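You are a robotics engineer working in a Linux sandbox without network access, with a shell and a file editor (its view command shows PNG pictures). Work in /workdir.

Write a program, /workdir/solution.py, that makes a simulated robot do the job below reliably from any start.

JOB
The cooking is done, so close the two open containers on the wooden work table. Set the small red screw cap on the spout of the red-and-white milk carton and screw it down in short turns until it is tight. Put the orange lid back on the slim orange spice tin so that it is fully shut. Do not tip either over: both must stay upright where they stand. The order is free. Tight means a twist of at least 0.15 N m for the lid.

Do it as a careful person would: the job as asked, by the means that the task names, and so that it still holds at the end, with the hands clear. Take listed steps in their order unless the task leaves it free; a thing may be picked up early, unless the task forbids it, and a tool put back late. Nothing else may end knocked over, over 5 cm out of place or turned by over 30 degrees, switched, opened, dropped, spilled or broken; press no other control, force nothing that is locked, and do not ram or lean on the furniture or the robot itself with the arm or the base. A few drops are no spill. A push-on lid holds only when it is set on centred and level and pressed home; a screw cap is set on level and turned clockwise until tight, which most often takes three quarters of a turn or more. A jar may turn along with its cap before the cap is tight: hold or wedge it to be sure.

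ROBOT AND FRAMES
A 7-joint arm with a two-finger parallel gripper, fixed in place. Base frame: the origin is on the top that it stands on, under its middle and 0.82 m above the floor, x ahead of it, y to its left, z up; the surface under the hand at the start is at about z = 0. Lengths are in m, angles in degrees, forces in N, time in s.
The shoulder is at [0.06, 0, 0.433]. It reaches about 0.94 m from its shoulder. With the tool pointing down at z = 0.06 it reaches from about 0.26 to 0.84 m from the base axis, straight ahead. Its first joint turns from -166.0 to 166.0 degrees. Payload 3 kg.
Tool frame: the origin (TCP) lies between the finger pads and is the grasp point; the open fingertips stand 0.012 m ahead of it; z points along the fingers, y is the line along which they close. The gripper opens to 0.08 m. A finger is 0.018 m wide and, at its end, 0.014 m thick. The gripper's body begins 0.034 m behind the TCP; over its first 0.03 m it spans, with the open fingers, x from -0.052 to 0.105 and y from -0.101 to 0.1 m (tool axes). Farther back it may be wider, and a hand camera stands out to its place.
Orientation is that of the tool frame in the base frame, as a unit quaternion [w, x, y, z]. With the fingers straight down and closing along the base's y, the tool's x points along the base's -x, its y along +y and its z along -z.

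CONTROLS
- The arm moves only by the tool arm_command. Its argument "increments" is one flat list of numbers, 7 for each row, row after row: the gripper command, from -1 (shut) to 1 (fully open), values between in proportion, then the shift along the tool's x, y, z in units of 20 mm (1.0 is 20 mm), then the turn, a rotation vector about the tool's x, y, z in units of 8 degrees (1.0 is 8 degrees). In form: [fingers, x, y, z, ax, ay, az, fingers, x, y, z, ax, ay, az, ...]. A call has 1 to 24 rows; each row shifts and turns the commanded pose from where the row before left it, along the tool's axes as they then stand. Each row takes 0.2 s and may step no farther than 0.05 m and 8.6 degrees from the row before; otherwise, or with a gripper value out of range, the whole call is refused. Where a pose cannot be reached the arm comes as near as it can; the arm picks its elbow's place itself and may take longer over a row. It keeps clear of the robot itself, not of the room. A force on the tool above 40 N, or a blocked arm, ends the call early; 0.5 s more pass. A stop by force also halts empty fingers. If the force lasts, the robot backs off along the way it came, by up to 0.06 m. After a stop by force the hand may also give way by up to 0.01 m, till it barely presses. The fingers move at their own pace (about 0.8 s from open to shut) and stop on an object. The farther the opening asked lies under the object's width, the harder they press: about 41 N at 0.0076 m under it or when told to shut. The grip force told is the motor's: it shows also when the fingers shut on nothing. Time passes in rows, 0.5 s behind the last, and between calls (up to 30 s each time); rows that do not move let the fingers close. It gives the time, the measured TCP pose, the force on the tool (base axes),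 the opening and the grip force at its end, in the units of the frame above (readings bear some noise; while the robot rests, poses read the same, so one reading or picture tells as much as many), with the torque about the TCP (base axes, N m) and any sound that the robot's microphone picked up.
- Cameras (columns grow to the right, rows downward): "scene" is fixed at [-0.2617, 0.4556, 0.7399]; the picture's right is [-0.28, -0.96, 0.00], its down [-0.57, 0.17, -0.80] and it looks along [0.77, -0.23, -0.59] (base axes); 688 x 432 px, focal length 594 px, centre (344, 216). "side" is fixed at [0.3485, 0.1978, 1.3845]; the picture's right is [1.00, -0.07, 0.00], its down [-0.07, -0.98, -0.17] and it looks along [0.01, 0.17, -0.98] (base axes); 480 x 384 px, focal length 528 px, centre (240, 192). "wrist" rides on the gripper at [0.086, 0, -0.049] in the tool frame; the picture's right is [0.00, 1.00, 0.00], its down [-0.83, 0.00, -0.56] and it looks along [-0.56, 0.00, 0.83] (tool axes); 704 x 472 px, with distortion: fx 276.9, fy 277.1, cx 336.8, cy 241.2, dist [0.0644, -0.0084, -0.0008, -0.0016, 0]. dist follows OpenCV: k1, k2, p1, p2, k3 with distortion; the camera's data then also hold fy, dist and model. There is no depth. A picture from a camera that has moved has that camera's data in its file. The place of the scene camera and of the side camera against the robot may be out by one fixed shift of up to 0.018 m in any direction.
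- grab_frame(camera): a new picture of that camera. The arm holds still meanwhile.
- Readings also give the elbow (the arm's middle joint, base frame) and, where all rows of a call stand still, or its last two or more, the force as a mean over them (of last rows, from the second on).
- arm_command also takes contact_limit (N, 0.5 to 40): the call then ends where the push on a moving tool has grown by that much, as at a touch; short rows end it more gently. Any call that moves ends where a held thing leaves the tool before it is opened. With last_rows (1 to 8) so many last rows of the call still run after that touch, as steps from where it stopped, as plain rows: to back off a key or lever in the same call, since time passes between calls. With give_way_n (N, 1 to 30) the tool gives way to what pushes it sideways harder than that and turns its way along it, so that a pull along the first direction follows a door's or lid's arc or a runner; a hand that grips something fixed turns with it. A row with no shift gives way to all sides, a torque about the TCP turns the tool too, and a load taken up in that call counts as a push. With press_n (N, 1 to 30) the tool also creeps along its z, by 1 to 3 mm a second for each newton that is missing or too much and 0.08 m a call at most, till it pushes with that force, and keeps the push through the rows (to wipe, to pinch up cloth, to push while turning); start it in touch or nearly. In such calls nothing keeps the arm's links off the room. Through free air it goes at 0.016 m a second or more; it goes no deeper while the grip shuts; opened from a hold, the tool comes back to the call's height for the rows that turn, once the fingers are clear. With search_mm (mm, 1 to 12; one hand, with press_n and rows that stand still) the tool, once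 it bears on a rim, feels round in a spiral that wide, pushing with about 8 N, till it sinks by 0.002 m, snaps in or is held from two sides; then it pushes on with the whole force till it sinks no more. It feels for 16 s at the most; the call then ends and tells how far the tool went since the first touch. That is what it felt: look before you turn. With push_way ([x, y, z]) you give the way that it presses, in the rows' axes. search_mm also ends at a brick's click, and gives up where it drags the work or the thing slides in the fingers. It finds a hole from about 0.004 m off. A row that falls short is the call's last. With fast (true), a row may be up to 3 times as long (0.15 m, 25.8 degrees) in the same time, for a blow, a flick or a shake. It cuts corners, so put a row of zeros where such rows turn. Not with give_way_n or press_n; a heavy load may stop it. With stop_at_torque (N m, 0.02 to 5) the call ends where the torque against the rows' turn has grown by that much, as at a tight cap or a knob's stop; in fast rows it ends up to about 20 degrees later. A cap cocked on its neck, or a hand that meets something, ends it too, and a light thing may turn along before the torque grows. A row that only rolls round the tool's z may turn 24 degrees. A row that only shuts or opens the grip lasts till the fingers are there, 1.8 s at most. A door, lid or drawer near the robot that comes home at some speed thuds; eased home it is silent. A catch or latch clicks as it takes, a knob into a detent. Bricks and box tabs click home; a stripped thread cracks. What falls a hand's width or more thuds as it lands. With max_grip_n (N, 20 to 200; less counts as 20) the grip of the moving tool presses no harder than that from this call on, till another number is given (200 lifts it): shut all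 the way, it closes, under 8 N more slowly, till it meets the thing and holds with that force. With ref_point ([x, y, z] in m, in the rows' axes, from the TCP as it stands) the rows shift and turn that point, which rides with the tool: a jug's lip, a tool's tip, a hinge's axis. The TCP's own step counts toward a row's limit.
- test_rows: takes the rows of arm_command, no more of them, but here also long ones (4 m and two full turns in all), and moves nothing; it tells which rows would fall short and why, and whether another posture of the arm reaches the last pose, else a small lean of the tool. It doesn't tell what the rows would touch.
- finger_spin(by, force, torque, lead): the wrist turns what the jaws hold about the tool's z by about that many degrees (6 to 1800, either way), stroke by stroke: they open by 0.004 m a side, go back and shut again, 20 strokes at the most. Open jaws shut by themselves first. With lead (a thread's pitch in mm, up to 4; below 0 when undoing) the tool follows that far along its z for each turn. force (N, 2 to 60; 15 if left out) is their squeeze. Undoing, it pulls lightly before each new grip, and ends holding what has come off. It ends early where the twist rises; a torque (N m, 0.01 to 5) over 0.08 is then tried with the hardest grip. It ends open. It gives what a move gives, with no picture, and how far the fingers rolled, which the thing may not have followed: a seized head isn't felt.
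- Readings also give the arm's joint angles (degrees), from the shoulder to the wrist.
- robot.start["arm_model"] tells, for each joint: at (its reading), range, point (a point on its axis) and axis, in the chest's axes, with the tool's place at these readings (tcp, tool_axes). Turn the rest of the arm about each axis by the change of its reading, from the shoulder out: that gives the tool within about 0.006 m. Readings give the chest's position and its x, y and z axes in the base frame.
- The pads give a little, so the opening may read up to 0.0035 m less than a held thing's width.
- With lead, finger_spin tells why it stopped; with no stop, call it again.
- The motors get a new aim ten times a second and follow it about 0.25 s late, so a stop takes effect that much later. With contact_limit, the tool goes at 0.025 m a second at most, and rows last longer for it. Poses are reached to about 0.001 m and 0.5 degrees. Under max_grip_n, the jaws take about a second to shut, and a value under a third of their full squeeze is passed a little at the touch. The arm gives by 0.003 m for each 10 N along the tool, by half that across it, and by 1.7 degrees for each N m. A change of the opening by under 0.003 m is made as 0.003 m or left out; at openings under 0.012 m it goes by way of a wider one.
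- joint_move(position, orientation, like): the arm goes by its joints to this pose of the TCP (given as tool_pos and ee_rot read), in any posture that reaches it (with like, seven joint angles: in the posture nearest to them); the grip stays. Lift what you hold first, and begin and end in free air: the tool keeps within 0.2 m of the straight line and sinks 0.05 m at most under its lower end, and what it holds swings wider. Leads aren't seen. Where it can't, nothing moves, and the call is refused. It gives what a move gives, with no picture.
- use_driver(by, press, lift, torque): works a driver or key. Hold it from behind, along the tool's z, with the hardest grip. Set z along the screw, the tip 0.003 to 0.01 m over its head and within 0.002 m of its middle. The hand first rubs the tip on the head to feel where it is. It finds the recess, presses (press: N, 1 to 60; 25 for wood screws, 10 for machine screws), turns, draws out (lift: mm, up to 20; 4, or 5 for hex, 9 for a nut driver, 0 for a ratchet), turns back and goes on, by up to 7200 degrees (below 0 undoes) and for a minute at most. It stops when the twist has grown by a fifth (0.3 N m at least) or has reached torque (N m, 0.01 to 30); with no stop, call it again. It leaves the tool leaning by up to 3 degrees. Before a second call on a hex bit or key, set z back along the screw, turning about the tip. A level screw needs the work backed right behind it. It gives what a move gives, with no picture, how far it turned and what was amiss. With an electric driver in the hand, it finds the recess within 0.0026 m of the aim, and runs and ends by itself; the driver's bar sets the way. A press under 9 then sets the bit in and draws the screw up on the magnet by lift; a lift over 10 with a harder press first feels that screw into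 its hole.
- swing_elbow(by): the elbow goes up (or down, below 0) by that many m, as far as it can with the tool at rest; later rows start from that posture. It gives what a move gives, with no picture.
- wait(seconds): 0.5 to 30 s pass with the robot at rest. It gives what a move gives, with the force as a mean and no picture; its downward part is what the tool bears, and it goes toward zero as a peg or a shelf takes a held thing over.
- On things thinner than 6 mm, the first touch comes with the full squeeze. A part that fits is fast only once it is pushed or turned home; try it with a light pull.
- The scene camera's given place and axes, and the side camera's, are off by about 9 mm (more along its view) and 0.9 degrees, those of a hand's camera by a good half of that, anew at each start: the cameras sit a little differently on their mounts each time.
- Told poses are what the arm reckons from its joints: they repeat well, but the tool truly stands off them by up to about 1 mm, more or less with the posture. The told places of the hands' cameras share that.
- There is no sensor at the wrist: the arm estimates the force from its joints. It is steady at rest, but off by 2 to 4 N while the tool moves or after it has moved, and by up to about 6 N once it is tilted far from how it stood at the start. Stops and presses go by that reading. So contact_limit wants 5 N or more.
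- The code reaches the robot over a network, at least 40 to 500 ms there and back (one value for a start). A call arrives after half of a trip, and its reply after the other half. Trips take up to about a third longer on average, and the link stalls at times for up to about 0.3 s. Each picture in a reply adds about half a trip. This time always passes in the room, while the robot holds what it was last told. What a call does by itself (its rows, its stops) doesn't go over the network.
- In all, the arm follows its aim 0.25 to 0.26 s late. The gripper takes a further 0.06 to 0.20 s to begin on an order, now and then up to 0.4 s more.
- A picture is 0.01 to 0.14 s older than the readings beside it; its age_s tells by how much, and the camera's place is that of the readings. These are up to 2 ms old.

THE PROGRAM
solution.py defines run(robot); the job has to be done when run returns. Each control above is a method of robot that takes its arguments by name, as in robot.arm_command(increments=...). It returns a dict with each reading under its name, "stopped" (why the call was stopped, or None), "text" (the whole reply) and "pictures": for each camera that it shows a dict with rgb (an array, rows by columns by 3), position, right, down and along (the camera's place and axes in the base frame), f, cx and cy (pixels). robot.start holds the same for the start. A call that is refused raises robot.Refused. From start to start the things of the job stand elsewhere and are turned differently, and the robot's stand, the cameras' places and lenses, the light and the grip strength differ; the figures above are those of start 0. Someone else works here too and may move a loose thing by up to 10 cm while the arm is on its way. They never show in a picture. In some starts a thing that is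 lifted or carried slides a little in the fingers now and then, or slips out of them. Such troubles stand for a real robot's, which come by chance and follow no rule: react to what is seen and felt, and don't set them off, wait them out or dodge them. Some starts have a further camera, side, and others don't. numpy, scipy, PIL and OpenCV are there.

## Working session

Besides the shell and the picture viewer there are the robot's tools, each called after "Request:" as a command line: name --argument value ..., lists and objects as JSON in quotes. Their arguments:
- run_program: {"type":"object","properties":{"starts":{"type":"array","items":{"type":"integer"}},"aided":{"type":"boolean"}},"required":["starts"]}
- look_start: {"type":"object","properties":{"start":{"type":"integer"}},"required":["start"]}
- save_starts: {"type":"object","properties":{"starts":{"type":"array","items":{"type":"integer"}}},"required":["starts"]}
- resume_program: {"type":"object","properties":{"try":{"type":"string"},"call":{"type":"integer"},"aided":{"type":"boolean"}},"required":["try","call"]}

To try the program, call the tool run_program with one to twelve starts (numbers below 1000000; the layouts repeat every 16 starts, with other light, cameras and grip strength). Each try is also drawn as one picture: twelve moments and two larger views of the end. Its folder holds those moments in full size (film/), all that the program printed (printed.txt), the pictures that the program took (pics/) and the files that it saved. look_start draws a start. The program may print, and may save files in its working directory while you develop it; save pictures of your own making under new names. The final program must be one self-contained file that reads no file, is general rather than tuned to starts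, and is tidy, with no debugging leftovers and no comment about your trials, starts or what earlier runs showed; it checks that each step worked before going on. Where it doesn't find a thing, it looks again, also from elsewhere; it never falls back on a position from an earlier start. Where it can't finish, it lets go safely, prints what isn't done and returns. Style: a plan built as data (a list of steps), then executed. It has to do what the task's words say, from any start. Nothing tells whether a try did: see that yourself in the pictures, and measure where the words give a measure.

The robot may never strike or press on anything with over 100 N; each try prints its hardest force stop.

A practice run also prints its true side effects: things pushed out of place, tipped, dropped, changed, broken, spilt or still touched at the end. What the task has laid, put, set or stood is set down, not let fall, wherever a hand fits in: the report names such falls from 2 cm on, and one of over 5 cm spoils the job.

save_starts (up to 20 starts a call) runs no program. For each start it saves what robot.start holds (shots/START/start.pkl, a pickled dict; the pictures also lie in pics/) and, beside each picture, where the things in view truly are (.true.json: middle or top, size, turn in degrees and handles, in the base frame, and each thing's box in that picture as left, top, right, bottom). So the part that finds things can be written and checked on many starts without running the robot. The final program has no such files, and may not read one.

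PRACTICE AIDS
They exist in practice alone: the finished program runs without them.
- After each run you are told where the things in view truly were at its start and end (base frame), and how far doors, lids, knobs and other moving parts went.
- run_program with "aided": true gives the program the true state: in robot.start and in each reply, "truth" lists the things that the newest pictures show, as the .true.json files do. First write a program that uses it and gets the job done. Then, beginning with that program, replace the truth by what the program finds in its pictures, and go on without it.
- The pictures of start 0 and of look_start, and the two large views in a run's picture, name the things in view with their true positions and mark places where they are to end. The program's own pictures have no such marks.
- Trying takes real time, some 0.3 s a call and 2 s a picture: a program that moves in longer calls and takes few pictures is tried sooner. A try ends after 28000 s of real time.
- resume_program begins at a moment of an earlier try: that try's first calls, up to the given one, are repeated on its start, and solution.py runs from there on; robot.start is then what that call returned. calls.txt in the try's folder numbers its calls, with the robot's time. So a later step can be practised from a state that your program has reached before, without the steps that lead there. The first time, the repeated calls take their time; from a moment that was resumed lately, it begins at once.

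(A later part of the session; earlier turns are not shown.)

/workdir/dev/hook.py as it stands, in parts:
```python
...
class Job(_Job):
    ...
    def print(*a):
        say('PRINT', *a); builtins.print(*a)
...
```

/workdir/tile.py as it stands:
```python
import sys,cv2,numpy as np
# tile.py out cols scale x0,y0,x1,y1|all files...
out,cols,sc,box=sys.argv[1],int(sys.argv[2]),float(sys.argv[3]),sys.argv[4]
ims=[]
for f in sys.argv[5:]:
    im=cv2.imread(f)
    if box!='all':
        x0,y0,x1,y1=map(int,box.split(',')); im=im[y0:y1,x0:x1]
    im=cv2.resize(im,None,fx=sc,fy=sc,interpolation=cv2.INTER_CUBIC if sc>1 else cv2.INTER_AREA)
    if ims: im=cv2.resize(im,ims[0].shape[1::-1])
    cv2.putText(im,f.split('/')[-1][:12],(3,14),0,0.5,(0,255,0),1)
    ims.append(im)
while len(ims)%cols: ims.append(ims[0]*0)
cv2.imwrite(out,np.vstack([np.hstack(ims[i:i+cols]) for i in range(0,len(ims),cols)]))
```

```bash
cd /workdir; cut -c1-230 runs/012_start5/dbg.txt | head -150
```

```text
[1] STEP calibrate the hand's camera 0.0
[1]   look for carton at [0.1992 0.3338 0.    ]
[4]    recognise carton 0.43 [ 0.1962  0.3194 -0.0077] 1.0 err [-0.8 -2.6]
[4]    recognise tin 1.0 [ 0.5907  0.4778 -0.0033] 0.98 err [-11.3 -10.2]
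[4]    recognise cap 0.96 [ 0.3698  0.2567 -0.0047] 0.93 err [-5.2 -5.3]
[4]    recognise lid 1.0 [ 0.4486  0.472  -0.0064] 0.79 err [-4.4 -9. ]
[13]    calibrated [ 0.5856  2.0344 -7.8154] [-0.013  -0.3245 -0.1707] [0.3022 0.1789 0.1713 0.2968] [ 0.1969  0.3216 -0.0001] err [-0.1 -0.4]
[13] STEP find the carton 13.7
[13]   look for carton at [ 0.1969  0.3216 -0.0001]
[16]    recognise carton 0.39 [0.1973 0.3222 0.    ] 0.97 err [0.3 0.2]
[16]    recognise carton 0.29 [0.1796 0.3675 0.    ] 0.12 err [-17.4  45.5]
[16]    recognise carton 0.26 [0.1442 0.3178 0.0001] 0.24 err [-52.8  -4.2]
[16]    recognise cap 1.0 [0.3729 0.2626 0.    ] 1.0 err [-2.1  0.6]
[16]    recognise lid 0.28 [ 0.263  -0.0752 -0.0001] 0.33 err [-190.  -556.2]
[16]    recognise lid 0.25 [ 0.2377 -0.0522  0.    ] 0.18 err [-215.3 -533.2]
[16]    recognise lid 0.23 [ 0.2089 -0.1029 -0.0001] 0.22 err [-244.1 -583.9]
[16]   look for carton at [0.1992 0.3338 0.    ]
[18]    recognise carton 0.38 [ 0.2066  0.3226 -0.    ] 0.17 err [9.6 0.6]
[18]    recognise carton 0.29 [0.1755 0.3658 0.    ] 0.0 err [-21.5  43.8]
[18]    recognise carton 0.21 [ 0.142   0.3205 -0.    ] 0.23 err [-55.   -1.5]
[18]    recognise tin 0.18 [0.143  0.1699 0.    ] 0.0 err [-459.  -318.1]
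[18]    recognise cap 1.0 [ 0.3727  0.2632 -0.0001] 0.96 err [-2.3  1.2]
[18]    recognise lid 0.28 [ 0.2663 -0.0813  0.    ] 0.15 err [-186.7 -562.3]
[18]    recognise lid 0.27 [ 0.2349 -0.0489 -0.    ] 0.23 err [-218.1 -529.9]
[18]    recognise lid 0.23 [ 0.1992 -0.115  -0.    ] 0.1 err [-253.8 -596. ]
[18]   look for carton at [ 0.7238 -0.0881  0.    ]
[19]    stopped: None [0.2089, 0.2538, 0.3605] [  0.6667  -0.0591   0.36   153.0574 -20.    ] [0.4, -0.4, 1.8]
[20] PRINT Could not find the carton: the arm did not get there: out of reach
[22] STEP find the carton 20.9
[22]   look for carton at [ 0.1969  0.3216 -0.0001]
[24]    recognise carton 0.39 [ 0.1974  0.3225 -0.0003] 1.0 err [0.4 0.5]
[24]    recognise carton 0.31 [0.1857 0.3708 0.    ] 0.12 err [-11.3  48.8]
[24]    recognise carton 0.24 [0.1436 0.3172 0.    ] 0.27 err [-53.4  -4.8]
[24]    recognise tin 0.19 [ 0.0456 -0.2466  0.    ] 0.0 err [-556.4 -734.6]
[24]    recognise tin 0.16 [ 0.0553 -0.2065  0.    ] 0.0 err [-546.7 -694.5]
[24]    recognise cap 1.0 [ 0.3734  0.2631 -0.0001] 0.97 err [-1.6  1.1]
[24]    recognise lid 0.58 [ 0.0683 -0.2728  0.0002] 0.33 err [-384.7 -753.8]
[24]    recognise lid 0.29 [ 0.2633 -0.0784 -0.0001] 0.2 err [-189.7 -559.4]
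[24]    recognise lid 0.29 [ 0.0614 -0.2962  0.    ] 0.16 err [-391.6 -777.2]
[24]   look for carton at [0.1992 0.3338 0.    ]
[26]    recognise carton 0.41 [ 0.1973  0.3224 -0.0003] 1.0 err [0.3 0.4]
[26]    recognise tin 0.15 [ 0.0497 -0.2335  0.    ] 0.0 err [-552.3 -721.5]
[26]    recognise cap 1.0 [0.3734 0.2629 0.0001] 1.0 err [-1.6  0.9]
[26]    recognise lid 0.58 [ 0.0679 -0.2769  0.0002] 0.32 err [-385.1 -757.9]
[26]    recognise lid 0.27 [ 0.2689 -0.1     0.    ] 0.23 err [-184.1 -581. ]
[26]    recognise lid 0.27 [ 0.2604 -0.0501  0.0001] 0.15 err [-192.6 -531.1]
[33]    recognise carton 0.46 [ 0.1971  0.3214 -0.    ] 1.0 err [ 0.1 -0.6]
[33]    recognise tin 0.17 [0.2591 0.1165 0.    ] 0.0 err [-342.9 -371.5]
[33]    recognise cap 0.99 [0.2345 0.3213 0.    ] 0.51 err [-140.5   59.3]
[33]    recognise cap 0.37 [0.2939 0.3216 0.0001] 0.4 err [-81.1  59.6]
[33]    recognise cap 0.3 [0.1653 0.3481 0.    ] 0.33 err [-209.7   86.1]
[33]    recognise lid 0.34 [ 0.2596 -0.0811  0.    ] 0.13 err [-193.4 -562.1]
[33]    recognise lid 0.24 [ 0.281   0.0739 -0.0001] 0.21 err [-172.  -407.1]
[33]    recognise lid 0.24 [ 0.2017 -0.1243 -0.    ] 0.0 err [-251.3 -605.3]
[33] STEP pick up the cap 27.2
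[33]   look for cap at [0.3734 0.2629 0.0001]
[36]    recognise carton 0.39 [0.1992 0.3233 0.0004] 1.0 err [2.2 1.3]
[36]    recognise carton 0.22 [ 0.1702  0.3628 -0.0001] 0.0 err [-26.8  40.8]
[36]    recognise carton 0.18 [ 0.232   0.3589 -0.0001] 0.17 err [35.  36.9]
[36]    recognise tin 0.43 [0.1574 0.1579 0.    ] 0.0 err [-444.6 -330.1]
[36]    recognise tin 0.3 [0.2352 0.2895 0.    ] 0.0 err [-366.8 -198.5]
[36]    recognise tin 0.29 [ 0.0545 -0.2105  0.    ] 0.0 err [-547.5 -698.5]
[36]    recognise cap 0.91 [ 0.3761  0.2634 -0.    ] 0.98 err [1.1 1.4]
[36]    recognise lid 0.96 [0.4554 0.4824 0.0004] 0.77 err [2.4 1.4]
[43]    recognise carton 0.32 [0.1983 0.3223 0.0003] 0.67 err [1.3 0.3]
[43]    recognise carton 0.2 [0.2245 0.2894 0.0002] 0.17 err [ 27.5 -32.6]
[43]    recognise carton 0.18 [0.1616 0.2875 0.    ] 0.15 err [-35.4 -34.5]
[43]    recognise tin 0.39 [ 0.2313  0.2887 -0.0001] 0.0 err [-370.7 -199.3]
[43]    recognise tin 0.36 [0.145  0.1625 0.    ] 0.0 err [-457.  -325.5]
[43]    recognise cap 1.0 [ 0.3753  0.2628 -0.0003] 0.95 err [0.3 0.8]
[43]    recognise lid 1.0 [0.4548 0.4815 0.0003] 0.85 err [1.8 0.5]
[43]    lean 0.0 room 0.02 yaw 105
[43]   grasp [0.     0.     0.0135 0.    ] 105.00315274185584
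[47]    close cap [0.3748 0.261  0.0007] 0.77 err [-0.2 -1. ] tool [  0.376    0.2633   0.1327 105.2667   0.1334]
[49]    close cap [0.375  0.26   0.0015] 0.88 err [ 0. -2.] tool [  0.3749   0.2609   0.0744 105.2707   0.1148]
[51]    close cap [0.3748 0.2598 0.0008] 0.89 err [-0.2 -2.2] tool [  0.3748   0.2595   0.0372 104.7572   0.1195]
[53]    close cap [ 0.3745  0.2607 -0.    ] 0.91 err [-0.5 -1.3] tool [  0.3748   0.2599   0.014  104.7398   0.1048]
[54]    grip 0.0262 27.0
[55]    hold [ 0.8054 -0.     12.9634 -0.217 ] bias [0.2032 0.4548 0.1909 2.9708] 0.7872340425531915 true mid [-1.5  0.1  7.8] tilt 0
[57]    in hand [ 0.1511 -0.0038 13.2548 -1.775 ] 0.82 true mid [-0.6 -0.1  8.5] tilt 0
[57] STEP set the cap on the spout 52.0
[57]   look for carton at [ 0.1971  0.3214 -0.    ]
[60]    recognise carton 0.41 [ 0.1978  0.3216 -0.0003] 1.0 err [ 0.8 -0.4]
[60]    recognise tin 0.21 [0.1349 0.6106 0.    ] 0.0 err [-467.1  122.6]
[60]    recognise lid 1.0 [0.4562 0.4777 0.0003] 0.85 err [ 3.2 -3.3]
[67]    recognise carton 0.42 [ 0.197   0.3217 -0.0002] 1.0 err [-0.  -0.3]
[67]    recognise tin 0.18 [0.131  0.6074 0.    ] 0.0 err [-471.   119.4]
[67]    recognise lid 1.0 [0.4553 0.4781 0.0004] 0.84 err [ 2.3 -2.9]
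[68]    in hand [-0.1075 -0.1021 13.577  -1.4127] 0.87 true mid [-1.   0.   8.1] tilt 20
[68]   set on: room 0.02 yaw 148.52201085854887
[71]    in hand [-0.0099 -0.0718 13.6041 -1.0952] 0.86 true mid [-0.8 -0.5  9. ] tilt 1
[71]    close carton [ 0.1966  0.3216 -0.0002] 1.0 err [-0.4 -0.4] tool [  0.1962   0.3212   0.247  148.3624  -1.3613]
[73]    in hand [ 0.4469 -0.1218 13.6116 -6.3491] 0.73 true mid [-0.8 -0.1  8. ] tilt 1
[75]    in hand [ 0.0228 -0.0657 13.5443 -1.0909] 0.8 true mid [-0.7  0.1  8.6] tilt 6
[75]    close carton [ 0.1969  0.3215 -0.0003] 1.0 err [-0.1 -0.5] tool [  0.1948   0.3232   0.2466 148.704   -6.2532]
[85]    in hand [-0.078  -0.1255 13.879  -5.9969] 0.72 true mid [-0.4 -0.1  8.4] tilt 1
[87]    in hand [-0.1758 -0.0722 13.6904 -1.4073] 0.82 true mid [-0.7  0.2  8.9] tilt 6
[87]    close carton [ 0.1969  0.3218 -0.0002] 0.99 err [-0.1 -0.2] tool [  0.1959   0.3223   0.247  148.6026  -5.9502]
[97]    in hand [ 2.614  -0.2706 12.4601 -8.9349] 0.6 true mid [-0.8 -0.1  8.7] tilt 1
[99]    in hand [ 0.025  -0.0848 13.5347 -0.8731] 0.8 true mid [-1.4 -0.3  8.6] tilt 9
[99]    close carton [ 0.1969  0.3216 -0.0005] 1.0 err [-0.1 -0.4] tool [  0.1919   0.3246   0.2447 148.4604  -8.8779]
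[105]    in hand [-0.0864 -0.1151 13.7939 -4.8289] 0.82 true mid [-0.8 -0.2  8.2] tilt 1
[107]    in hand [-0.3248 -0.0802 13.7755 -1.5539] 0.84 true mid [-0.6 -0.1  8.5] tilt 5
[107]    close carton [ 0.1968  0.3217 -0.0006] 1.0 err [-0.2 -0.3] tool [  0.1968   0.321    0.2456 148.2146  -4.8876]
[113]    in hand [-0.4889 -0.1208 14.3424 -1.9901] 0.79 true mid [-1.8 -0.2  9.1] tilt 2
[114]    stopped: stopped in row 7: the force on the tool changed by as much as was asked; the commanded pose now lies on the row's line, as far along as the tool got [0.1954, 0.3229, 0.2118] [  0.1951   0.323    0.2062 148.7674  
[116]    lowered [0.0001 0.0005 0.1992] [-0.4, 1.1, 2.9] part [0.194, 0.324, 0.203] tilt 2 cont [0.197, 0.322] yaw -152.0 tilt 0 rel -33.0
[118]    in hand [-0.2139 -0.0903 14.0937 -0.808 ] 0.91 true mid [-1.2 -0.3  8.8] tilt 1
[118]    close carton [ 0.1967  0.3215 -0.0005] 1.0 err [-0.3 -0.5] tool [  0.1957   0.3223   0.2458 148.3628  -1.3347]
[124]    in hand [-0.484  -0.1303 14.2848 -1.0893] 0.87 true mid [-1.1 -0.4  9.2] tilt 2
[125]    stopped: stopped in row 5: the force on the tool changed by as much as was asked; the commanded pose now lies on the row's line, as far along as the tool got [0.1994, 0.3211, 0.2124] [  0.1985   0.3203   0.2062 148.3705  
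[127]    lowered [0.001  0.0007 0.1994] [-0.2, -0.6, 2.1] part [0.198, 0.322, 0.204] tilt 1 cont [0.197, 0.322] yaw -152.0 tilt 0 rel -33.0
[129]    in hand [-0.3539 -0.0902 14.1846 -0.759 ] 0.88 true mid [-1.3 -0.2  8.7] tilt 2
[129]    close carton [ 0.1968  0.3215 -0.0003] 1.0 err [-0.2 -0.5] tool [  0.1978   0.3203   0.2467 148.3686  -1.8204]
[137]    in hand [ 0.0701 -0.2298 14.134  -4.606 ] 0.7 true mid [-0.9 -0.   9.2] tilt 2
[139]    in hand [-0.3074 -0.0784 14.1592 -0.8827] 0.87 true mid [-1.9 -0.3  8.9] tilt 5
[139]    close carton [ 0.1967  0.3217 -0.0006] 0.98 err [-0.3 -0.3] tool [  0.1949   0.3222   0.2471 148.4923  -4.7313]
[149]    in hand [ 0.4356 -0.0113 14.0273 -6.159 ] 0.67 true mid [-1.2  0.3  9.5] tilt 1
[150] PRINT Could not set the cap on the spout: ('the cap does not go onto the carton', <Stage.LOOSE: 2>)
[152] STEP set the cap on the spout 110.8
[152]   look for carton at [ 0.1967  0.3217 -0.0006]
[155]    recognise carton 0.4 [ 0.1978  0.3217 -0.0002] 1.0 err [ 0.8 -0.3]
[155]    recognise tin 0.15 [0.148  0.1597 0.    ] 0.0 err [-454.  -328.3]
[155]    recognise lid 1.0 [0.4565 0.4794 0.0004] 0.84 err [ 3.5 -1.6]
[162]    recognise carton 0.51 [0.2026 0.3219 0.0003] 0.0 err [ 5.6 -0.1]
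[162]    recognise carton 0.27 [ 0.1661  0.3604 -0.    ] 0.14 err [-30.9  38.4]
[162]    recognise carton 0.26 [0.0904 0.4019 0.    ] 0.0 err [-106.6   79.9]
[162]    recognise lid 0.5 [0.4559 0.4794 0.0001] 0.38 err [ 2.9 -1.6]
[162]   look for carton at [ 0.1978  0.3217 -0.0002]
[165]    recognise carton 0.39 [ 0.1977  0.3219 -0.0002] 1.0 err [ 0.7 -0.1]
[165]    recognise carton 0.3 [0.1803 0.3674 0.    ] 0.0 err [-16.7  45.4]
[165]    recognise carton 0.26 [0.1452 0.3168 0.    ] 0.18 err [-51.8  -5.2]
[165]    recognise lid 1.0 [0.4563 0.4795 0.0005] 0.84 err [ 3.3 -1.5]
[165]   look for carton at [0.1992 0.3338 0.    ]
[167]    recognise carton 0.41 [ 0.1979  0.3221 -0.0002] 1.0 err [0.9 0.1]
[167]    recognise lid 1.0 [0.4569 0.4799 0.0005] 0.8 err [ 3.9 -1.1]
[174]    recognise carton 0.47 [ 0.1971  0.3212 -0.0003] 1.0 err [ 0.1 -0.8]
[174]    recognise lid 0.51 [0.4562 0.4795 0.0001] 0.39 err [ 3.2 -1.5]
[175]    in hand [-0.6447 -0.0605 14.2464 -0.7215] 0.93 true mid [-2.   0.2  9.3] tilt 20
[175]   set on: room 0.02 yaw 148.46263403306966
[178]    in hand [-0.9854 -0.0712 15.6553  4.4187] 0.77 true mid [-1.5 -0.1  8.9] tilt 1
[178]    close carton [ 0.1968  0.3216 -0.0005] 1.0 err [-0.2 -0.4] tool [  0.1972   0.3212   0.247  148.4082  -0.4989]
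[188]    in hand [-2.3472 -0.1852 17.8986 -2.3663] 0.5 true mid [-1.7  0.   8.9] tilt 4
[190]    in hand [-0.9021 -0.0862 14.3562 -1.4813] 0.85 true mid [-1.3 -0.4  9.2] tilt 2
[190]    close carton [ 0.197   0.3216 -0.0004] 1.0 err [-0.  -0.4] tool [  0.1986   0.3212   0.2513 148.3482  -2.3833]
[200]    in hand [-0.6264 -0.1842 14.4013 -5.3481] 0.78 true mid [-1.7 -0.3  9.5] tilt 1
[202]    in hand [-0.5702 -0.067  14.1195 -0.7617] 0.81 true mid [-2.  -0.4  9.4] tilt 6
[202]    close carton [ 0.1968  0.3217 -0.0006] 0.99 err [-0.2 -0.3] tool [  0.1968   0.3221   0.2475 148.259   -5.5328]
[212]    in hand [ 0.4335 -0.1927 13.8562 -6.8365] 0.61 true mid [-1.4 -0.5  9.2] tilt 1
[214]    in hand [-0.907  -0.0831 14.3432 -1.3504] 0.8 true mid [-1.9  0.1  8.9] tilt 7
```

View /workdir/runs/012_start5/film.png

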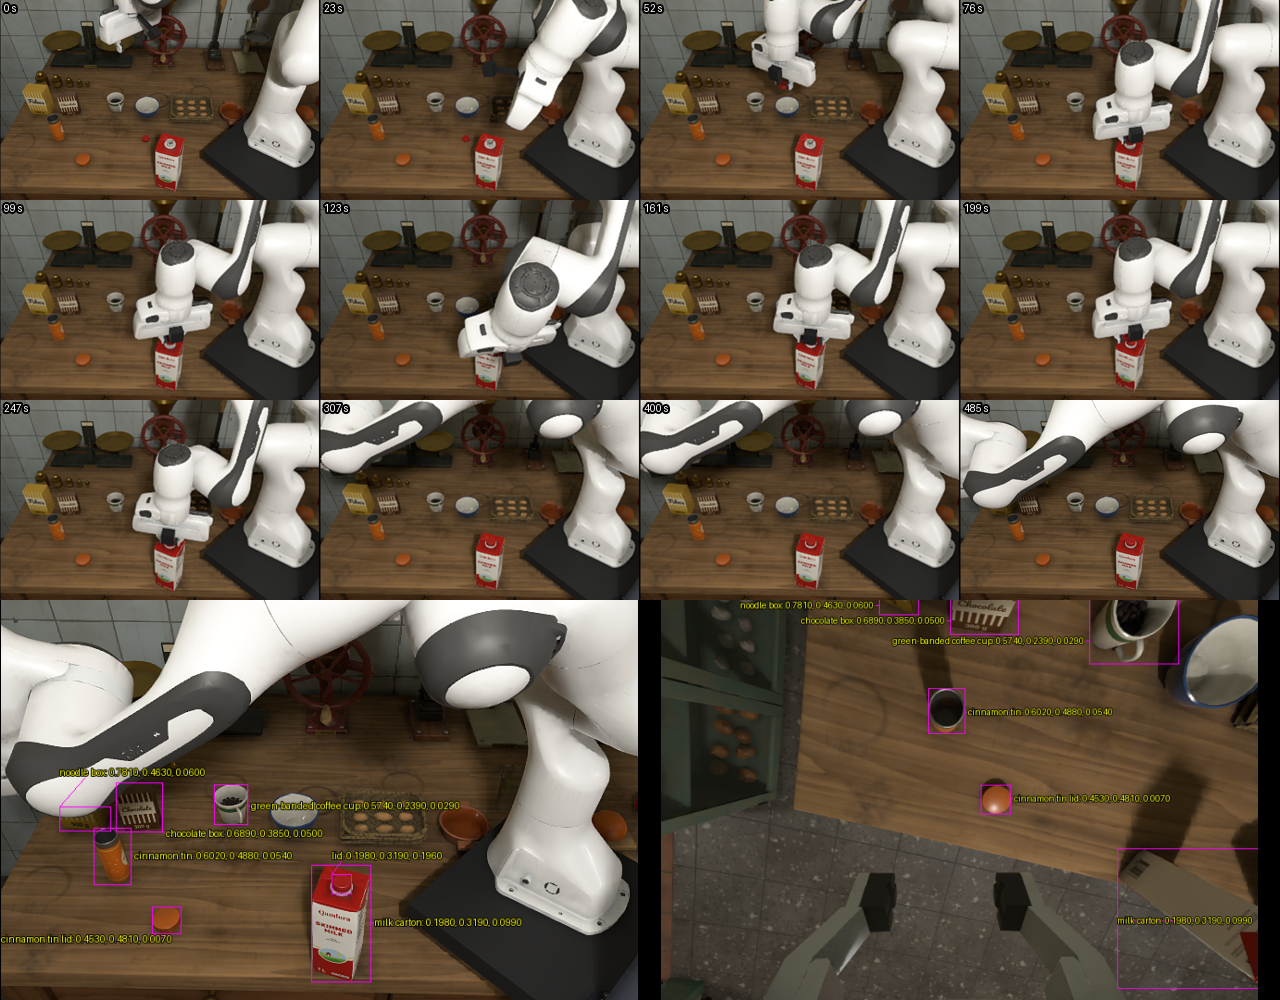

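```bash
cd /workdir && grep -v recognise runs/012_start5/dbg.txt | cut -c1-210 | sed -n '88,190p'; python - <<'EOF'
import pickle
d=pickle.load(open('/workdir/runs/012_start5/log.pkl','rb'))
print(d['log'][18][2]['text'])
EOF
ls runs/012_start5/pics | head -8; ls runs/012_start5/pics | wc -l
```

```text
[254]       heading 20.0 0.56 tool [  0.1971   0.3229   0.2085 140.2399   0.1045] [-1.2, -5.2, 25.9] -0.15 part [0.199, 0.321, 0.199] tilt 1 cont [0.198, 0.32] yaw -159.0 tilt 1 rel -55.0
[254]     press 22.0 turned 21 followed 0.5
[256]       heading 20.2 0.57 tool [  0.1961   0.3203   0.2077 132.6163   0.0186] [-0.2, -2.7, 19.1] -0.04 part [0.198, 0.319, 0.199] tilt 0 cont [0.198, 0.318] yaw -159.0 tilt 0 rel -62.0
[256]     press 22.0 turned 29 followed -0.2
[258]       heading 20.0 0.68 tool [  0.1973   0.3217   0.2078 124.2935  -0.1669] [-2.1, -3.2, 20.4] 0.06 part [0.199, 0.32, 0.199] tilt 0 cont [0.198, 0.319] yaw -159.0 tilt 1 rel -71.0
[258]     press 22.0 turned 36 followed 0.2
[260]       heading 20.2 0.61 tool [  0.197    0.3217   0.2075 116.7399  -0.0789] [-2.4, -3.6, 25.7] -0.14 part [0.198, 0.32, 0.199] tilt 0 cont [0.198, 0.319] yaw -159.0 tilt 0 rel -78.0
[260]     press 22.0 turned 45 followed -0.2
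[262]       heading 19.8 0.53 tool [  0.1967   0.3207   0.2073 108.3067   0.1878] [0.6, -1.7, 18.3] -0.08 part [0.198, 0.319, 0.198] tilt 0 cont [0.198, 0.318] yaw -159.0 tilt 0 rel -87.0
[262]     press 22.0 turned 52 followed 0.3
[264]       heading 19.6 0.64 tool [  0.197    0.3216   0.2073 100.5069   0.0272] [0.3, -3.4, 23.2] -0.09 part [0.198, 0.319, 0.198] tilt 0 cont [0.198, 0.319] yaw -159.0 tilt 0 rel -95.0
[264]     press 22.0 turned 60 followed 0.2
[266]       heading 20.1 0.65 tool [ 0.1972  0.3222  0.2072 92.401  -0.1228] [2.4, -3.0, 19.8] 0.03 part [0.197, 0.32, 0.198] tilt 0 cont [0.197, 0.319] yaw -159.0 tilt 0 rel -103.0
[266]     press 22.0 turned 69 followed -0.6
[268]       heading 20.2 0.69 tool [ 0.1976  0.3214  0.207  84.1833 -0.0212] [0.5, -3.8, 31.5] 0.0 part [0.197, 0.319, 0.198] tilt 0 cont [0.198, 0.319] yaw -160.0 tilt 0 rel -110.0
[268]     press 22.0 turned 77 followed -0.0
[270]       heading 19.9 0.67 tool [ 0.1968  0.321   0.207  76.3375  0.2876] [5.3, -1.6, 24.3] -0.05 part [0.196, 0.319, 0.198] tilt 0 cont [0.197, 0.319] yaw -160.0 tilt 0 rel -118.0
[270]     press 22.0 turned 84 followed 0.3
[272]       heading 19.9 0.71 tool [ 0.1972  0.3225  0.207  68.4486  0.1438] [4.0, -2.4, 23.1] -0.1 part [0.196, 0.32, 0.198] tilt 1 cont [0.197, 0.319] yaw -160.0 tilt 1 rel -125.0
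[272]     press 22.0 turned 92 followed 0.0
[274]       heading 19.8 0.7 tool [ 0.1967  0.3209  0.2069 60.7819 -0.1445] [4.4, -1.7, 21.9] -0.06 part [0.196, 0.319, 0.198] tilt 0 cont [0.197, 0.319] yaw -160.0 tilt 0 rel -133.0
[274]     press 22.0 turned 100 followed 0.1
[276]       heading 19.5 0.61 tool [ 0.1968  0.3208  0.2067 52.0995 -0.2813] [4.6, -1.4, 18.7] -0.09 part [0.195, 0.319, 0.198] tilt 0 cont [0.196, 0.319] yaw -160.0 tilt 1 rel -142.0
[276]     press 22.0 turned 108 followed 0.3
[286]       heading 19.5 0.66 tool [  0.1966   0.3214   0.2072 148.4602  -0.0339] [0.8, 1.0, 1.5] -0.12 part [0.197, 0.318, 0.198] tilt 0 cont [0.197, 0.318] yaw -160.0 tilt 0 rel -142.0
[287]    grip 0.0262 26.7
[289]       heading 19.0 0.69 tool [  0.197    0.3217   0.2071 148.4886  -0.0835] [-1.5, -2.3, 7.6] -0.02 part [0.199, 0.321, 0.198] tilt 1 cont [0.198, 0.32] yaw -160.0 tilt 1 rel -142.0
[291]       heading 19.1 0.62 tool [  0.1968   0.322    0.2072 148.4807  -0.1684] [-2.0, -3.5, 16.6] -0.02 part [0.199, 0.321, 0.198] tilt 1 cont [0.198, 0.32] yaw -160.0 tilt 1 rel -142.0
[293]       heading 19.3 0.54 tool [  0.1967   0.3227   0.2073 148.5002   0.1512] [-2.7, -3.8, 20.4] -0.06 part [0.199, 0.321, 0.198] tilt 1 cont [0.198, 0.32] yaw -160.0 tilt 1 rel -142.0
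[295]       heading 19.1 0.69 tool [  0.1969   0.3215   0.2069 140.6415   0.1852] [-2.0, -2.9, 20.4] 0.0 part [0.199, 0.32, 0.198] tilt 1 cont [0.198, 0.32] yaw -160.0 tilt 1 rel -149.0
[295]     press 22.0 turned 116 followed 0.2
[297]       heading 18.8 0.69 tool [  0.1972   0.3223   0.2067 132.1923  -0.1326] [-2.5, -4.6, 28.3] -0.02 part [0.199, 0.321, 0.198] tilt 1 cont [0.198, 0.32] yaw -160.0 tilt 1 rel -158.0
[297]     press 22.0 turned 123 followed 0.3
[299]       heading 18.9 0.65 tool [  0.1966   0.3213   0.2063 124.6445   0.0896] [-2.9, -2.8, 23.8] -0.14 part [0.198, 0.32, 0.198] tilt 0 cont [0.198, 0.319] yaw -160.0 tilt 0 rel -165.0
[299]     press 22.0 turned 132 followed -0.1
[301]       heading 18.8 0.59 tool [  0.1972   0.3219   0.2064 116.7107   0.0924] [-0.9, -3.0, 21.6] -0.1 part [0.198, 0.32, 0.198] tilt 0 cont [0.198, 0.32] yaw -160.0 tilt 0 rel -173.0
[301]     press 22.0 turned 139 followed 0.1
[303]       heading 18.6 0.59 tool [  0.1966   0.3213   0.2061 108.2272  -0.0074] [1.2, -1.8, 19.2] -0.12 part [0.197, 0.319, 0.197] tilt 0 cont [0.197, 0.319] yaw -161.0 tilt 0 rel 179.0
[303]     press 22.0 turned 147 followed 0.1
[305]       heading 18.7 0.58 tool [  0.1969   0.3214   0.2061 100.3929  -0.0225] [-1.1, -2.5, 25.0] -0.17 part [0.197, 0.32, 0.197] tilt 0 cont [0.197, 0.32] yaw -161.0 tilt 0 rel 171.0
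[305]     press 22.0 turned 155 followed -0.0
[307]       heading 18.9 0.65 tool [ 0.197   0.3213  0.2058 92.7356 -0.0123] [2.4, 1.5, 18.2] 0.0 part [0.197, 0.319, 0.197] tilt 0 cont [0.197, 0.319] yaw -161.0 tilt 0 rel 164.0
[307]     press 22.0 turned 163 followed -0.2
[309]       heading 19.1 0.68 tool [ 0.1973  0.3216  0.2061 84.3755 -0.1772] [1.4, -4.1, 26.0] -0.09 part [0.197, 0.32, 0.197] tilt 0 cont [0.197, 0.32] yaw -161.0 tilt 0 rel 155.0
[309]     press 22.0 turned 172 followed -0.2
[311]       heading 18.7 0.72 tool [ 0.1975  0.3219  0.2057 76.224  -0.0042] [3.1, -4.4, 26.0] -0.12 part [0.197, 0.32, 0.197] tilt 0 cont [0.197, 0.32] yaw -161.0 tilt 0 rel 147.0
[311]     press 22.0 turned 179 followed 0.4
[313]       heading 18.6 0.75 tool [ 0.1966  0.321   0.2057 68.6243 -0.0065] [3.5, -0.4, 19.1] 0.02 part [0.196, 0.319, 0.197] tilt 0 cont [0.197, 0.319] yaw -161.0 tilt 0 rel 139.0
[313]     press 22.0 turned 187 followed 0.1
[315]       heading 18.5 0.7 tool [ 0.1974  0.3213  0.2055 60.3997  0.064 ] [3.8, -2.8, 22.9] -0.04 part [0.196, 0.32, 0.197] tilt 0 cont [0.197, 0.319] yaw -161.0 tilt 0 rel 131.0
[315]     press 22.0 turned 195 followed 0.1
[317]       heading 18.6 0.66 tool [ 0.1962  0.3206  0.2057 52.6779 -0.1536] [5.0, -1.4, 20.1] -0.13 part [0.195, 0.319, 0.197] tilt 0 cont [0.196, 0.319] yaw -161.0 tilt 1 rel 123.0
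[317]     press 22.0 turned 203 followed -0.1
[329]       heading 18.5 0.65 tool [  0.1968   0.3215   0.2062 148.5308   0.0927] [-0.4, 0.6, 0.1] -0.03 part [0.197, 0.319, 0.197] tilt 0 cont [0.197, 0.319] yaw -161.0 tilt 0 rel 123.0
[330]    grip 0.0262 27.2
[332]       heading 18.0 0.71 tool [  0.1969   0.3218   0.2057 148.5315  -0.0042] [-1.3, -1.9, 6.4] -0.14 part [0.198, 0.321, 0.197] tilt 0 cont [0.197, 0.32] yaw -161.0 tilt 1 rel 123.0
[334]       heading 17.9 0.71 tool [  0.1971   0.3222   0.2057 148.5314   0.0297] [-2.0, -2.9, 11.2] -0.07 part [0.198, 0.322, 0.197] tilt 1 cont [0.198, 0.321] yaw -161.0 tilt 1 rel 123.0
[336]       heading 18.1 0.74 tool [  0.1969   0.3216   0.2056 148.5771  -0.0671] [-2.4, -2.6, 14.8] -0.05 part [0.198, 0.321, 0.197] tilt 0 cont [0.197, 0.32] yaw -161.0 tilt 0 rel 123.0
[338]       heading 18.2 0.62 tool [  0.197    0.3225   0.2058 140.4827   0.2243] [-2.6, -4.4, 21.6] 0.02 part [0.198, 0.322, 0.197] tilt 0 cont [0.198, 0.321] yaw -161.0 tilt 1 rel 115.0
[338]     press 22.0 turned 211 followed -0.1
[340]       heading 18.2 0.6 tool [  0.1967   0.3212   0.2054 132.8877   0.1494] [-2.8, -2.5, 13.6] -0.08 part [0.197, 0.321, 0.197] tilt 0 cont [0.197, 0.32] yaw -161.0 tilt 0 rel 108.0
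[340]     press 22.0 turned 219 followed -0.1
[342]       heading 18.1 0.67 tool [  0.1972   0.3222   0.2055 124.4256   0.0137] [-2.7, -4.3, 21.1] -0.01 part [0.198, 0.322, 0.197] tilt 0 cont [0.197, 0.321] yaw -161.0 tilt 0 rel 99.0
[342]     press 22.0 turned 227 followed 0.1
[344]       heading 18.3 0.69 tool [  0.1967   0.321    0.2053 116.6369   0.1975] [-1.4, -1.8, 14.3] -0.01 part [0.197, 0.32, 0.196] tilt 0 cont [0.197, 0.32] yaw -161.0 tilt 0 rel 91.0
[344]     press 22.0 turned 235 followed -0.2
[346]       heading 18.1 0.6 tool [  0.1966   0.322    0.205  108.4521  -0.1251] [-1.5, -3.1, 19.0] -0.04 part [0.197, 0.321, 0.196] tilt 0 cont [0.197, 0.321] yaw -161.0 tilt 0 rel 83.0
[346]     press 22.0 turned 243 followed 0.1
[348]       heading 17.5 0.62 tool [  0.197    0.3216   0.205  100.3636   0.0406] [-3.1, -4.2, 26.3] 0.04 part [0.197, 0.321, 0.196] tilt 0 cont [0.197, 0.321] yaw -162.0 tilt 0 rel 75.0
[348]     press 22.0 turned 251 followed 0.6
[350]       heading 15.8 0.65 tool [ 0.1968  0.3215  0.2051 92.8935  0.1038] [-3.2, -1.7, 24.3] 0.02 part [0.197, 0.321, 0.196] tilt 0 cont [0.197, 0.321] yaw -164.0 tilt 0 rel 70.0
[350]     press 22.0 turned 257 followed 1.8
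[352]       heading 12.7 0.67 tool [ 0.1966  0.3213  0.2049 84.3233  0.1791] [-2.7, 2.9, 16.1] 0.13 part [0.196, 0.321, 0.196] tilt 0 cont [0.196, 0.321] yaw -167.0 tilt 0 rel 65.0
[352]     press 22.0 turned 262 followed 3.0
[354]       heading 9.2 0.69 tool [ 0.1966  0.3228  0.2046 76.922  -0.168 ] [-1.7, -0.5, 20.1] 0.17 part [0.197, 0.322, 0.196] tilt 0 cont [0.197, 0.322] yaw -170.0 tilt 0 rel 60.0
[354]     press 22.0 turned 266 followed 3.5
[356]       heading 4.7 0.67 tool [ 0.1975  0.3211  0.2049 68.3449 -0.0262] [-1.2, -0.5, 25.6] 0.08 part [0.197, 0.32, 0.196] tilt 0 cont [0.197, 0.32] yaw -175.0 tilt 0 rel 57.0
[356]     press 22.0 turned 270 followed 4.5
[358]       heading -2.3 0.52 tool [ 0.1968  0.321   0.2046 60.5475  0.2885] [-1.2, -2.3, 22.7] 0.17 part [0.196, 0.32, 0.196] tilt 0 cont [0.196, 0.32] yaw 178.0 tilt 0 rel 56.0
[358]     press 22.0 turned 271 followed 7.0
[360]       heading -8.9 0.46 tool [ 0.196   0.3221  0.2045 52.4701 -0.0117] [-1.1, 4.0, 19.1] 0.09 part [0.196, 0.322, 0.196] tilt 0 cont [0.196, 0.322] yaw 170.0 tilt 0 rel 56.0
[360]     press 22.0 turned 272 followed 6.6
[362]       heading -11.5 0.61 tool [ 0.1968  0.3207  0.2049 52.3585 -0.0162] [-3.1, 5.7, 14.4] -0.06 part [0.196, 0.32, 0.196] tilt 0 cont [0.196, 0.321] yaw 170.0 tilt 0 rel 56.0
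[364]       heading -11.5 0.59 tool [ 0.1958  0.3196  0.205  52.3531 -0.1966] [-1.6, 4.4, 7.5] -0.07 part [0.195, 0.319, 0.196] tilt 1 cont [0.196, 0.32] yaw 170.0 tilt 1 rel 56.0
[367]       heading 28.0 0.71 tool [ 0.1978  0.3198  0.2049 91.1483 -0.5794] [0.0, -2.2, 5.3] -0.14 part [0.198, 0.319, 0.196] tilt 0 cont [0.198, 0.319] yaw -152.0 tilt 0 rel 57.0
[368] STEP check the cap 269.7
[379]    check [-0.0006 -0.0002 -0.0007] 0.20212765957446807 part [0.198, 0.319, 0.196] tilt 0 cont [0.198, 0.319] yaw -151.0 tilt 0 rel 56.0
[381] STEP calibrate the hand's camera 275.8
[381] STEP find the tin 275.8
[381]   look for tin at [0.5996 0.5031 0.    ]
[384]   look for tin at [ 0.7687 -0.1733  0.    ]
[387]   look for tin at [0.8668 0.3319 0.    ]
[396]   look for tin at [0.6062 0.4895 0.0008]
[399]   look for tin at [0.5996 0.5031 0.    ]
[401]   look for tin at [ 0.7687 -0.1733  0.    ]
[403]   look for tin at [0.8668 0.3319 0.    ]
[412]   look for tin at [0.6064 0.4893 0.0008]
[415]   look for tin at [0.5996 0.5031 0.    ]
[417]   look for tin at [ 0.7687 -0.1733  0.    ]
[419]   look for tin at [0.8668 0.3319 0.    ]
[428] PRINT Could not find the tin: the tin does not stay in its place
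[430] STEP find the tin 327.1
[430]   look for tin at [0.6062 0.4892 0.0009]
t: 19.9
tool_pos: [0.2089, 0.2538, 0.3605]
ee_rot: [-0.049, 0.948, 0.268, 0.165]
wrist_force: [0.4, -0.4, 1.8]
torque: [-0.02, 0.15, 0.0]
gripper_width: 0.08
gripper_force: 0.2
joint angles: [111.0, -78.3, -51.0, 173.7, -69.6, 77.3, -102.0]
elbow: [0.2271, -0.256, 0.5479]
out of reach, approached as far as the arm can: row 2 (row 2: the arm would meet the robot's body; short by 0.006 m and 1.0 degrees)
joints allow a turn about the tool's z of: [220.0, 0.0]
chest position: [0.0001, 0.0, 0.433]
chest axes: [[1.0, 0.0, 0.0], [0.0, 1.0, 0.0], [0.0, 0.0, 1.0]]
000_scene.json
000_scene.png
000_side.json
000_side.png
000_wrist.json
000_wrist.png
001_wrist.json
001_wrist.png
540
```

```bash
cd /workdir && grep -v recognise runs/012_start5/dbg.txt | cut -c1-210 | sed -n '62,88p'; python - <<'EOF'
import pickle
d=pickle.load(open('/workdir/runs/012_start5/log.pkl','rb'))
for i,(n,k,r) in enumerate(d['log'][:72]):
    if n=='arm_command': print(i+1,r['tool_pos'],r['joint angles'],r['elbow'])
for i in (250,370,385,390,400,570):
    n,k,r=d['log'][i]
    if n!='arm_command': n,k,r=d['log'][i+1]
    print(i+1,r.get('tool_pos'),r.get('joint angles'),r.get('elbow'))
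EOF
head -20 runs/012_start5/calls.txt | cut -c1-150; python tile.py v/a.png 2 1 all runs/012_start5/pics/002_wrist.png runs/012_start5/pics/007_wrist.png
```

```text
[175]   set on: room 0.02 yaw 148.46263403306966
[178]    in hand [-0.9854 -0.0712 15.6553  4.4187] 0.77 true mid [-1.5 -0.1  8.9] tilt 1
[178]    close carton [ 0.1968  0.3216 -0.0005] 1.0 err [-0.2 -0.4] tool [  0.1972   0.3212   0.247  148.4082  -0.4989]
[188]    in hand [-2.3472 -0.1852 17.8986 -2.3663] 0.5 true mid [-1.7  0.   8.9] tilt 4
[190]    in hand [-0.9021 -0.0862 14.3562 -1.4813] 0.85 true mid [-1.3 -0.4  9.2] tilt 2
[190]    close carton [ 0.197   0.3216 -0.0004] 1.0 err [-0.  -0.4] tool [  0.1986   0.3212   0.2513 148.3482  -2.3833]
[200]    in hand [-0.6264 -0.1842 14.4013 -5.3481] 0.78 true mid [-1.7 -0.3  9.5] tilt 1
[202]    in hand [-0.5702 -0.067  14.1195 -0.7617] 0.81 true mid [-2.  -0.4  9.4] tilt 6
[202]    close carton [ 0.1968  0.3217 -0.0006] 0.99 err [-0.2 -0.3] tool [  0.1968   0.3221   0.2475 148.259   -5.5328]
[212]    in hand [ 0.4335 -0.1927 13.8562 -6.8365] 0.61 true mid [-1.4 -0.5  9.2] tilt 1
[214]    in hand [-0.907  -0.0831 14.3432 -1.3504] 0.8 true mid [-1.9  0.1  8.9] tilt 7
[214]    close carton [ 0.1967  0.3214 -0.0005] 1.0 err [-0.3 -0.6] tool [  0.1948   0.3237   0.246  148.4969  -6.5402]
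[218]    in hand [-1.0176 -0.1936 14.5223 -3.5719] 0.86 true mid [-1.4 -0.   8.9] tilt 2
[219]    stopped: stopped in row 11: the force on the tool changed by as much as was asked; the commanded pose now lies on the row's line, as far along as the tool got [0.1991, 0.3203, 0.2081] [  0.198    0.320
[221]    lowered [0.0009 0.     0.1946] [0.2, -1.3, 2.4] part [0.198, 0.321, 0.199] tilt 1 cont [0.199, 0.321] yaw -152.0 tilt 1 rel -33.0
[221] STEP screw the cap tight 151.2
[223]       heading 27.4 0.56 tool [  0.198    0.3216   0.2086 148.2466  -1.3972] [1.7, -1.6, 6.9] 0.01 part [0.197, 0.322, 0.2] tilt 1 cont [0.198, 0.322] yaw -152.0 tilt 1 rel -33.0
[225]       heading 27.2 0.53 tool [  0.1975   0.322    0.2085 148.2892  -1.3362] [2.3, 0.2, 8.2] 0.11 part [0.196, 0.323, 0.2] tilt 1 cont [0.198, 0.322] yaw -152.0 tilt 1 rel -34.0
[227]       heading 27.5 0.51 tool [  0.1968   0.321    0.2084 148.1611  -1.1378] [2.6, 0.5, 7.2] 0.1 part [0.196, 0.322, 0.2] tilt 1 cont [0.198, 0.321] yaw -153.0 tilt 1 rel -33.0
[229]       heading 20.4 0.6 tool [  0.1964   0.321    0.2086 128.422   -1.4436] [1.5, -0.3, 9.7] 0.02 part [0.196, 0.322, 0.199] tilt 2 cont [0.197, 0.32] yaw -159.0 tilt 2 rel -47.0
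[229]     press 8.0 turned 13 followed 7.0
[245]       heading 20.6 0.7 tool [  0.1971   0.3212   0.2089 148.427   -0.0488] [0.4, 0.2, 1.1] -0.16 part [0.198, 0.317, 0.199] tilt 0 cont [0.198, 0.317] yaw -159.0 tilt 0 rel -47.0
[246]    grip 0.0262 27.3
[248]       heading 20.3 0.53 tool [  0.1964   0.3219   0.2089 148.4477  -0.1878] [-0.7, -1.4, 4.4] -0.09 part [0.198, 0.32, 0.199] tilt 1 cont [0.198, 0.319] yaw -159.0 tilt 1 rel -47.0
[250]       heading 20.9 0.47 tool [  0.1971   0.3221   0.2086 148.4156   0.2273] [-1.3, -3.8, 14.4] -0.06 part [0.199, 0.321, 0.199] tilt 1 cont [0.198, 0.319] yaw -159.0 tilt 1 rel -47.0
[252]       heading 20.5 0.55 tool [  0.1972   0.3224   0.2085 148.3678   0.2274] [-1.0, -3.5, 16.8] -0.13 part [0.199, 0.321, 0.199] tilt 1 cont [0.199, 0.319] yaw -159.0 tilt 1 rel -47.0
[254]       heading 20.0 0.56 tool [  0.1971   0.3229   0.2085 140.2399   0.1045] [-1.2, -5.2, 25.9] -0.15 part [0.199, 0.321, 0.199] tilt 1 cont [0.198, 0.32] yaw -159.0 tilt 1 rel -55.0
2 [0.263, 0.333, 0.3759] [40.9, -16.7, 10.8, 143.6, 20.1, 66.8, 41.4] [0.0401, 0.0031, 0.759]
3 [0.2632, 0.3329, 0.3595] [40.9, -15.2, 11.0, 144.8, 20.5, 64.2, 40.7] [0.0462, 0.009, 0.7591]
5 [0.196, 0.3195, 0.3594] [42.4, -33.4, 25.7, 159.6, 17.4, 52.5, 70.0] [-0.0469, -0.0491, 0.7378]
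6 [0.1963, 0.3193, 0.2602] [39.7, -17.1, 31.2, 164.9, 17.3, 31.1, 71.1] [0.0131, 0.017, 0.756]
8 [0.1965, 0.319, 0.2597] [51.5, -15.6, 17.5, 165.2, 9.5, 30.3, -3.1] [0.0351, 0.008, 0.7593]
10 [0.1963, 0.3193, 0.2596] [65.2, -15.1, 2.0, 165.5, 0.1, 29.5, -76.5] [0.0559, -0.0009, 0.7599]
12 [0.1963, 0.3192, 0.2597] [76.5, -15.3, -11.1, 165.4, -5.8, 29.8, -152.5] [0.0741, -0.009, 0.759]
14 [0.1965, 0.3186, 0.3604] [75.5, -31.1, -9.2, 160.0, -6.1, 50.9, -151.6] [0.0491, -0.0939, 0.746]
15 [0.1473, 0.2812, 0.3604] [116.7, -67.5, -43.0, 173.8, -62.1, 67.7, -99.1] [0.2308, -0.215, 0.6102]
17 [0.1498, 0.2941, 0.359] [118.4, -63.8, -44.7, 171.8, -63.2, 65.4, -98.7] [0.2339, -0.1991, 0.6249]
19 [0.2089, 0.2538, 0.3605] [111.0, -78.3, -51.0, 173.7, -69.6, 77.3, -102.0] [0.2271, -0.256, 0.5479]
22 [0.2088, 0.2539, 0.3603] [111.5, -77.7, -50.6, 173.6, -69.6, 77.6, -101.7] [0.228, -0.2538, 0.5521]
23 [0.1408, 0.2905, 0.3591] [126.3, -65.8, -46.0, 170.4, -64.4, 74.3, -83.4] [0.265, -0.178, 0.615]
25 [0.1435, 0.3026, 0.3589] [127.7, -63.3, -47.7, 168.6, -65.3, 72.5, -83.9] [0.266, -0.166, 0.625]
27 [0.1338, 0.3125, 0.3598] [131.4, -53.5, -45.3, 163.7, -58.5, 73.4, -62.6] [0.249, -0.126, 0.6681]
28 [0.1335, 0.3123, 0.3005] [133.0, -45.6, -53.9, 166.9, -66.6, 63.0, -57.5] [0.24, -0.095, 0.6891]
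30 [0.1399, 0.2739, 0.3004] [125.2, -54.4, -50.5, 173.1, -67.3, 67.5, -60.6] [0.242, -0.1479, 0.66]
32 [0.0947, 0.3069, 0.2991] [137.6, -43.9, -50.6, 167.4, -62.1, 63.7, -52.7] [0.237, -0.0751, 0.697]
34 [0.0947, 0.3064, 0.3597] [135.9, -52.7, -42.1, 164.4, -54.8, 74.4, -57.3] [0.2521, -0.1101, 0.673]
35 [0.3102, 0.2552, 0.3593] [111.1, -65.6, -58.7, 161.7, -73.8, 76.7, -84.9] [0.223, -0.227, 0.6019]
37 [0.3111, 0.2586, 0.3595] [111.7, -65.0, -59.0, 161.3, -73.9, 76.3, -84.7] [0.2249, -0.223, 0.605]
38 [0.3118, 0.2589, 0.3007] [114.1, -60.9, -69.8, 163.6, -84.0, 70.1, -79.6] [0.2381, -0.208, 0.612]
40 [0.3156, 0.2177, 0.2999] [89.2, -45.7, -55.6, 169.8, -74.2, 48.8, -89.9] [0.1249, -0.194, 0.687]
42 [0.2723, 0.2548, 0.2995] [97.6, -41.8, -50.5, 169.1, -69.1, 50.0, -81.2] [0.1463, -0.1619, 0.703]
44 [0.3765, 0.2625, 0.2992] [103.6, -24.6, -67.0, 151.1, -33.1, 44.1, -41.3] [0.1581, -0.081, 0.7341]
45 [0.3759, 0.2619, 0.2828] [106.0, -21.6, -70.2, 151.9, -32.2, 40.4, -42.4] [0.1599, -0.0649, 0.737]
46 [0.376, 0.2631, 0.1321] [160.1, -32.1, -132.4, 146.0, -65.5, 25.4, -19.0] [0.2831, -0.0159, 0.6709]
48 [0.3746, 0.2609, 0.0739] [159.6, -46.8, -135.2, 139.9, -85.0, 31.0, -7.4] [0.3341, -0.04, 0.606]
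50 [0.3746, 0.2596, 0.0372] [157.1, -57.0, -134.9, 136.0, -94.6, 36.5, -3.4] [0.3559, -0.062, 0.5559]
52 [0.3748, 0.2599, 0.0137] [150.5, -68.0, -131.0, 133.9, -102.2, 45.7, -3.7] [0.363, -0.0999, 0.5009]
54 [0.3743, 0.2606, 0.0139] [149.4, -69.4, -130.0, 134.0, -103.3, 47.7, -3.6] [0.363, -0.106, 0.495]
56 [0.3741, 0.2592, 0.2703] [120.4, -55.1, -84.7, 148.7, -66.3, 63.4, -19.6] [0.26, -0.1782, 0.6201]
58 [0.3746, 0.2598, 0.3591] [115.2, -57.3, -69.7, 145.2, -55.3, 74.2, -23.5] [0.2371, -0.1938, 0.628]
59 [0.1778, 0.3813, 0.3595] [148.2, -28.1, -67.1, 137.7, -33.3, 77.5, -6.3] [0.2021, 0.001, 0.727]
61 [0.1765, 0.3824, 0.3595] [147.8, -25.8, -66.6, 137.2, -31.4, 77.2, -7.7] [0.192, 0.0059, 0.7321]
62 [0.1769, 0.382, 0.3] [143.8, -9.7, -66.6, 141.7, -21.2, 62.2, -16.4] [0.1221, 0.0489, 0.7499]
64 [0.1396, 0.3697, 0.2997] [142.1, -14.3, -60.5, 145.3, -23.4, 63.0, -9.5] [0.1349, 0.033, 0.749]
66 [0.165, 0.4208, 0.3002] [140.0, 2.8, -60.7, 135.7, -8.3, 60.9, -24.3] [0.064, 0.0909, 0.747]
69 [0.1962, 0.3208, 0.2998] [121.2, -38.0, -59.6, 160.5, -45.0, 51.2, -48.3] [0.204, -0.1011, 0.7078]
70 [0.1961, 0.3212, 0.2464] [128.3, -27.1, -70.3, 162.0, -47.3, 37.9, -47.7] [0.1951, -0.0459, 0.7271]
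72 [0.1966, 0.3215, 0.2149] [138.0, -18.1, -80.7, 162.3, -44.8, 28.0, -49.4] [0.1779, 0.0032, 0.7369]
251 [0.1971, 0.3222, 0.2084] [136.9, -11.5, -78.1, 163.8, -31.9, 21.3, -59.3] [0.1491, 0.0271, 0.7461]
371 [0.1963, 0.321, 0.219] [118.9, -10.1, -57.7, 164.4, -23.3, 23.2, -7.9] [0.1268, 0.0231, 0.752]
386 [0.741, -0.1162, 0.3606] [40.6, 36.5, -55.5, 100.8, 17.9, 45.9, -134.5] [0.2761, 0.0951, 0.659]
391 [0.5521, 0.5218, 0.2998] [83.4, 44.4, -42.1, 88.1, 10.2, 53.2, -103.7] [0.145, 0.257, 0.6159]
401 [0.7143, -0.139, 0.3603] [34.4, 25.0, -48.3, 112.2, 18.9, 33.2, -169.7] [0.2459, 0.053, 0.6962]
571 [0.5504, 0.5208, 0.3581] [86.3, 41.2, -46.5, 86.0, 10.2, 59.3, -105.2] [0.136, 0.246, 0.6331]
1 0.1 s grab_frame
2 2.0 s arm_command
3 2.8 s arm_command
4 2.8 s grab_frame
5 4.3 s arm_command
6 5.5 s arm_command
7 5.5 s grab_frame
8 8.2 s arm_command
9 8.2 s grab_frame
10 11.0 s arm_command
11 11.1 s grab_frame
12 13.7 s arm_command
13 13.7 s grab_frame
14 15.3 s arm_command
15 17.8 s arm_command
16 17.9 s grab_frame
17 18.8 s arm_command
18 18.9 s grab_frame
19 19.9 s arm_command
20 20.0 s grab_frame[ WARN:0@0.007] global loadsave.cpp:275 findDecoder imread_('runs/012_start5/pics/002_wrist.png'): can't open/read file: check file path/integrity
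Traceback (most recent call last):
  File "/workdir/tile.py", line 9, in <module>
    im=cv2.resize(im,None,fx=sc,fy=sc,interpolation=cv2.INTER_CUBIC if sc>1 else cv2.INTER_AREA)
cv2.error: OpenCV(4.12.0) /io/opencv/modules/imgproc/src/resize.cpp:4208: error: (-215:Assertion failed) !ssize.empty() in function 'resize'
```

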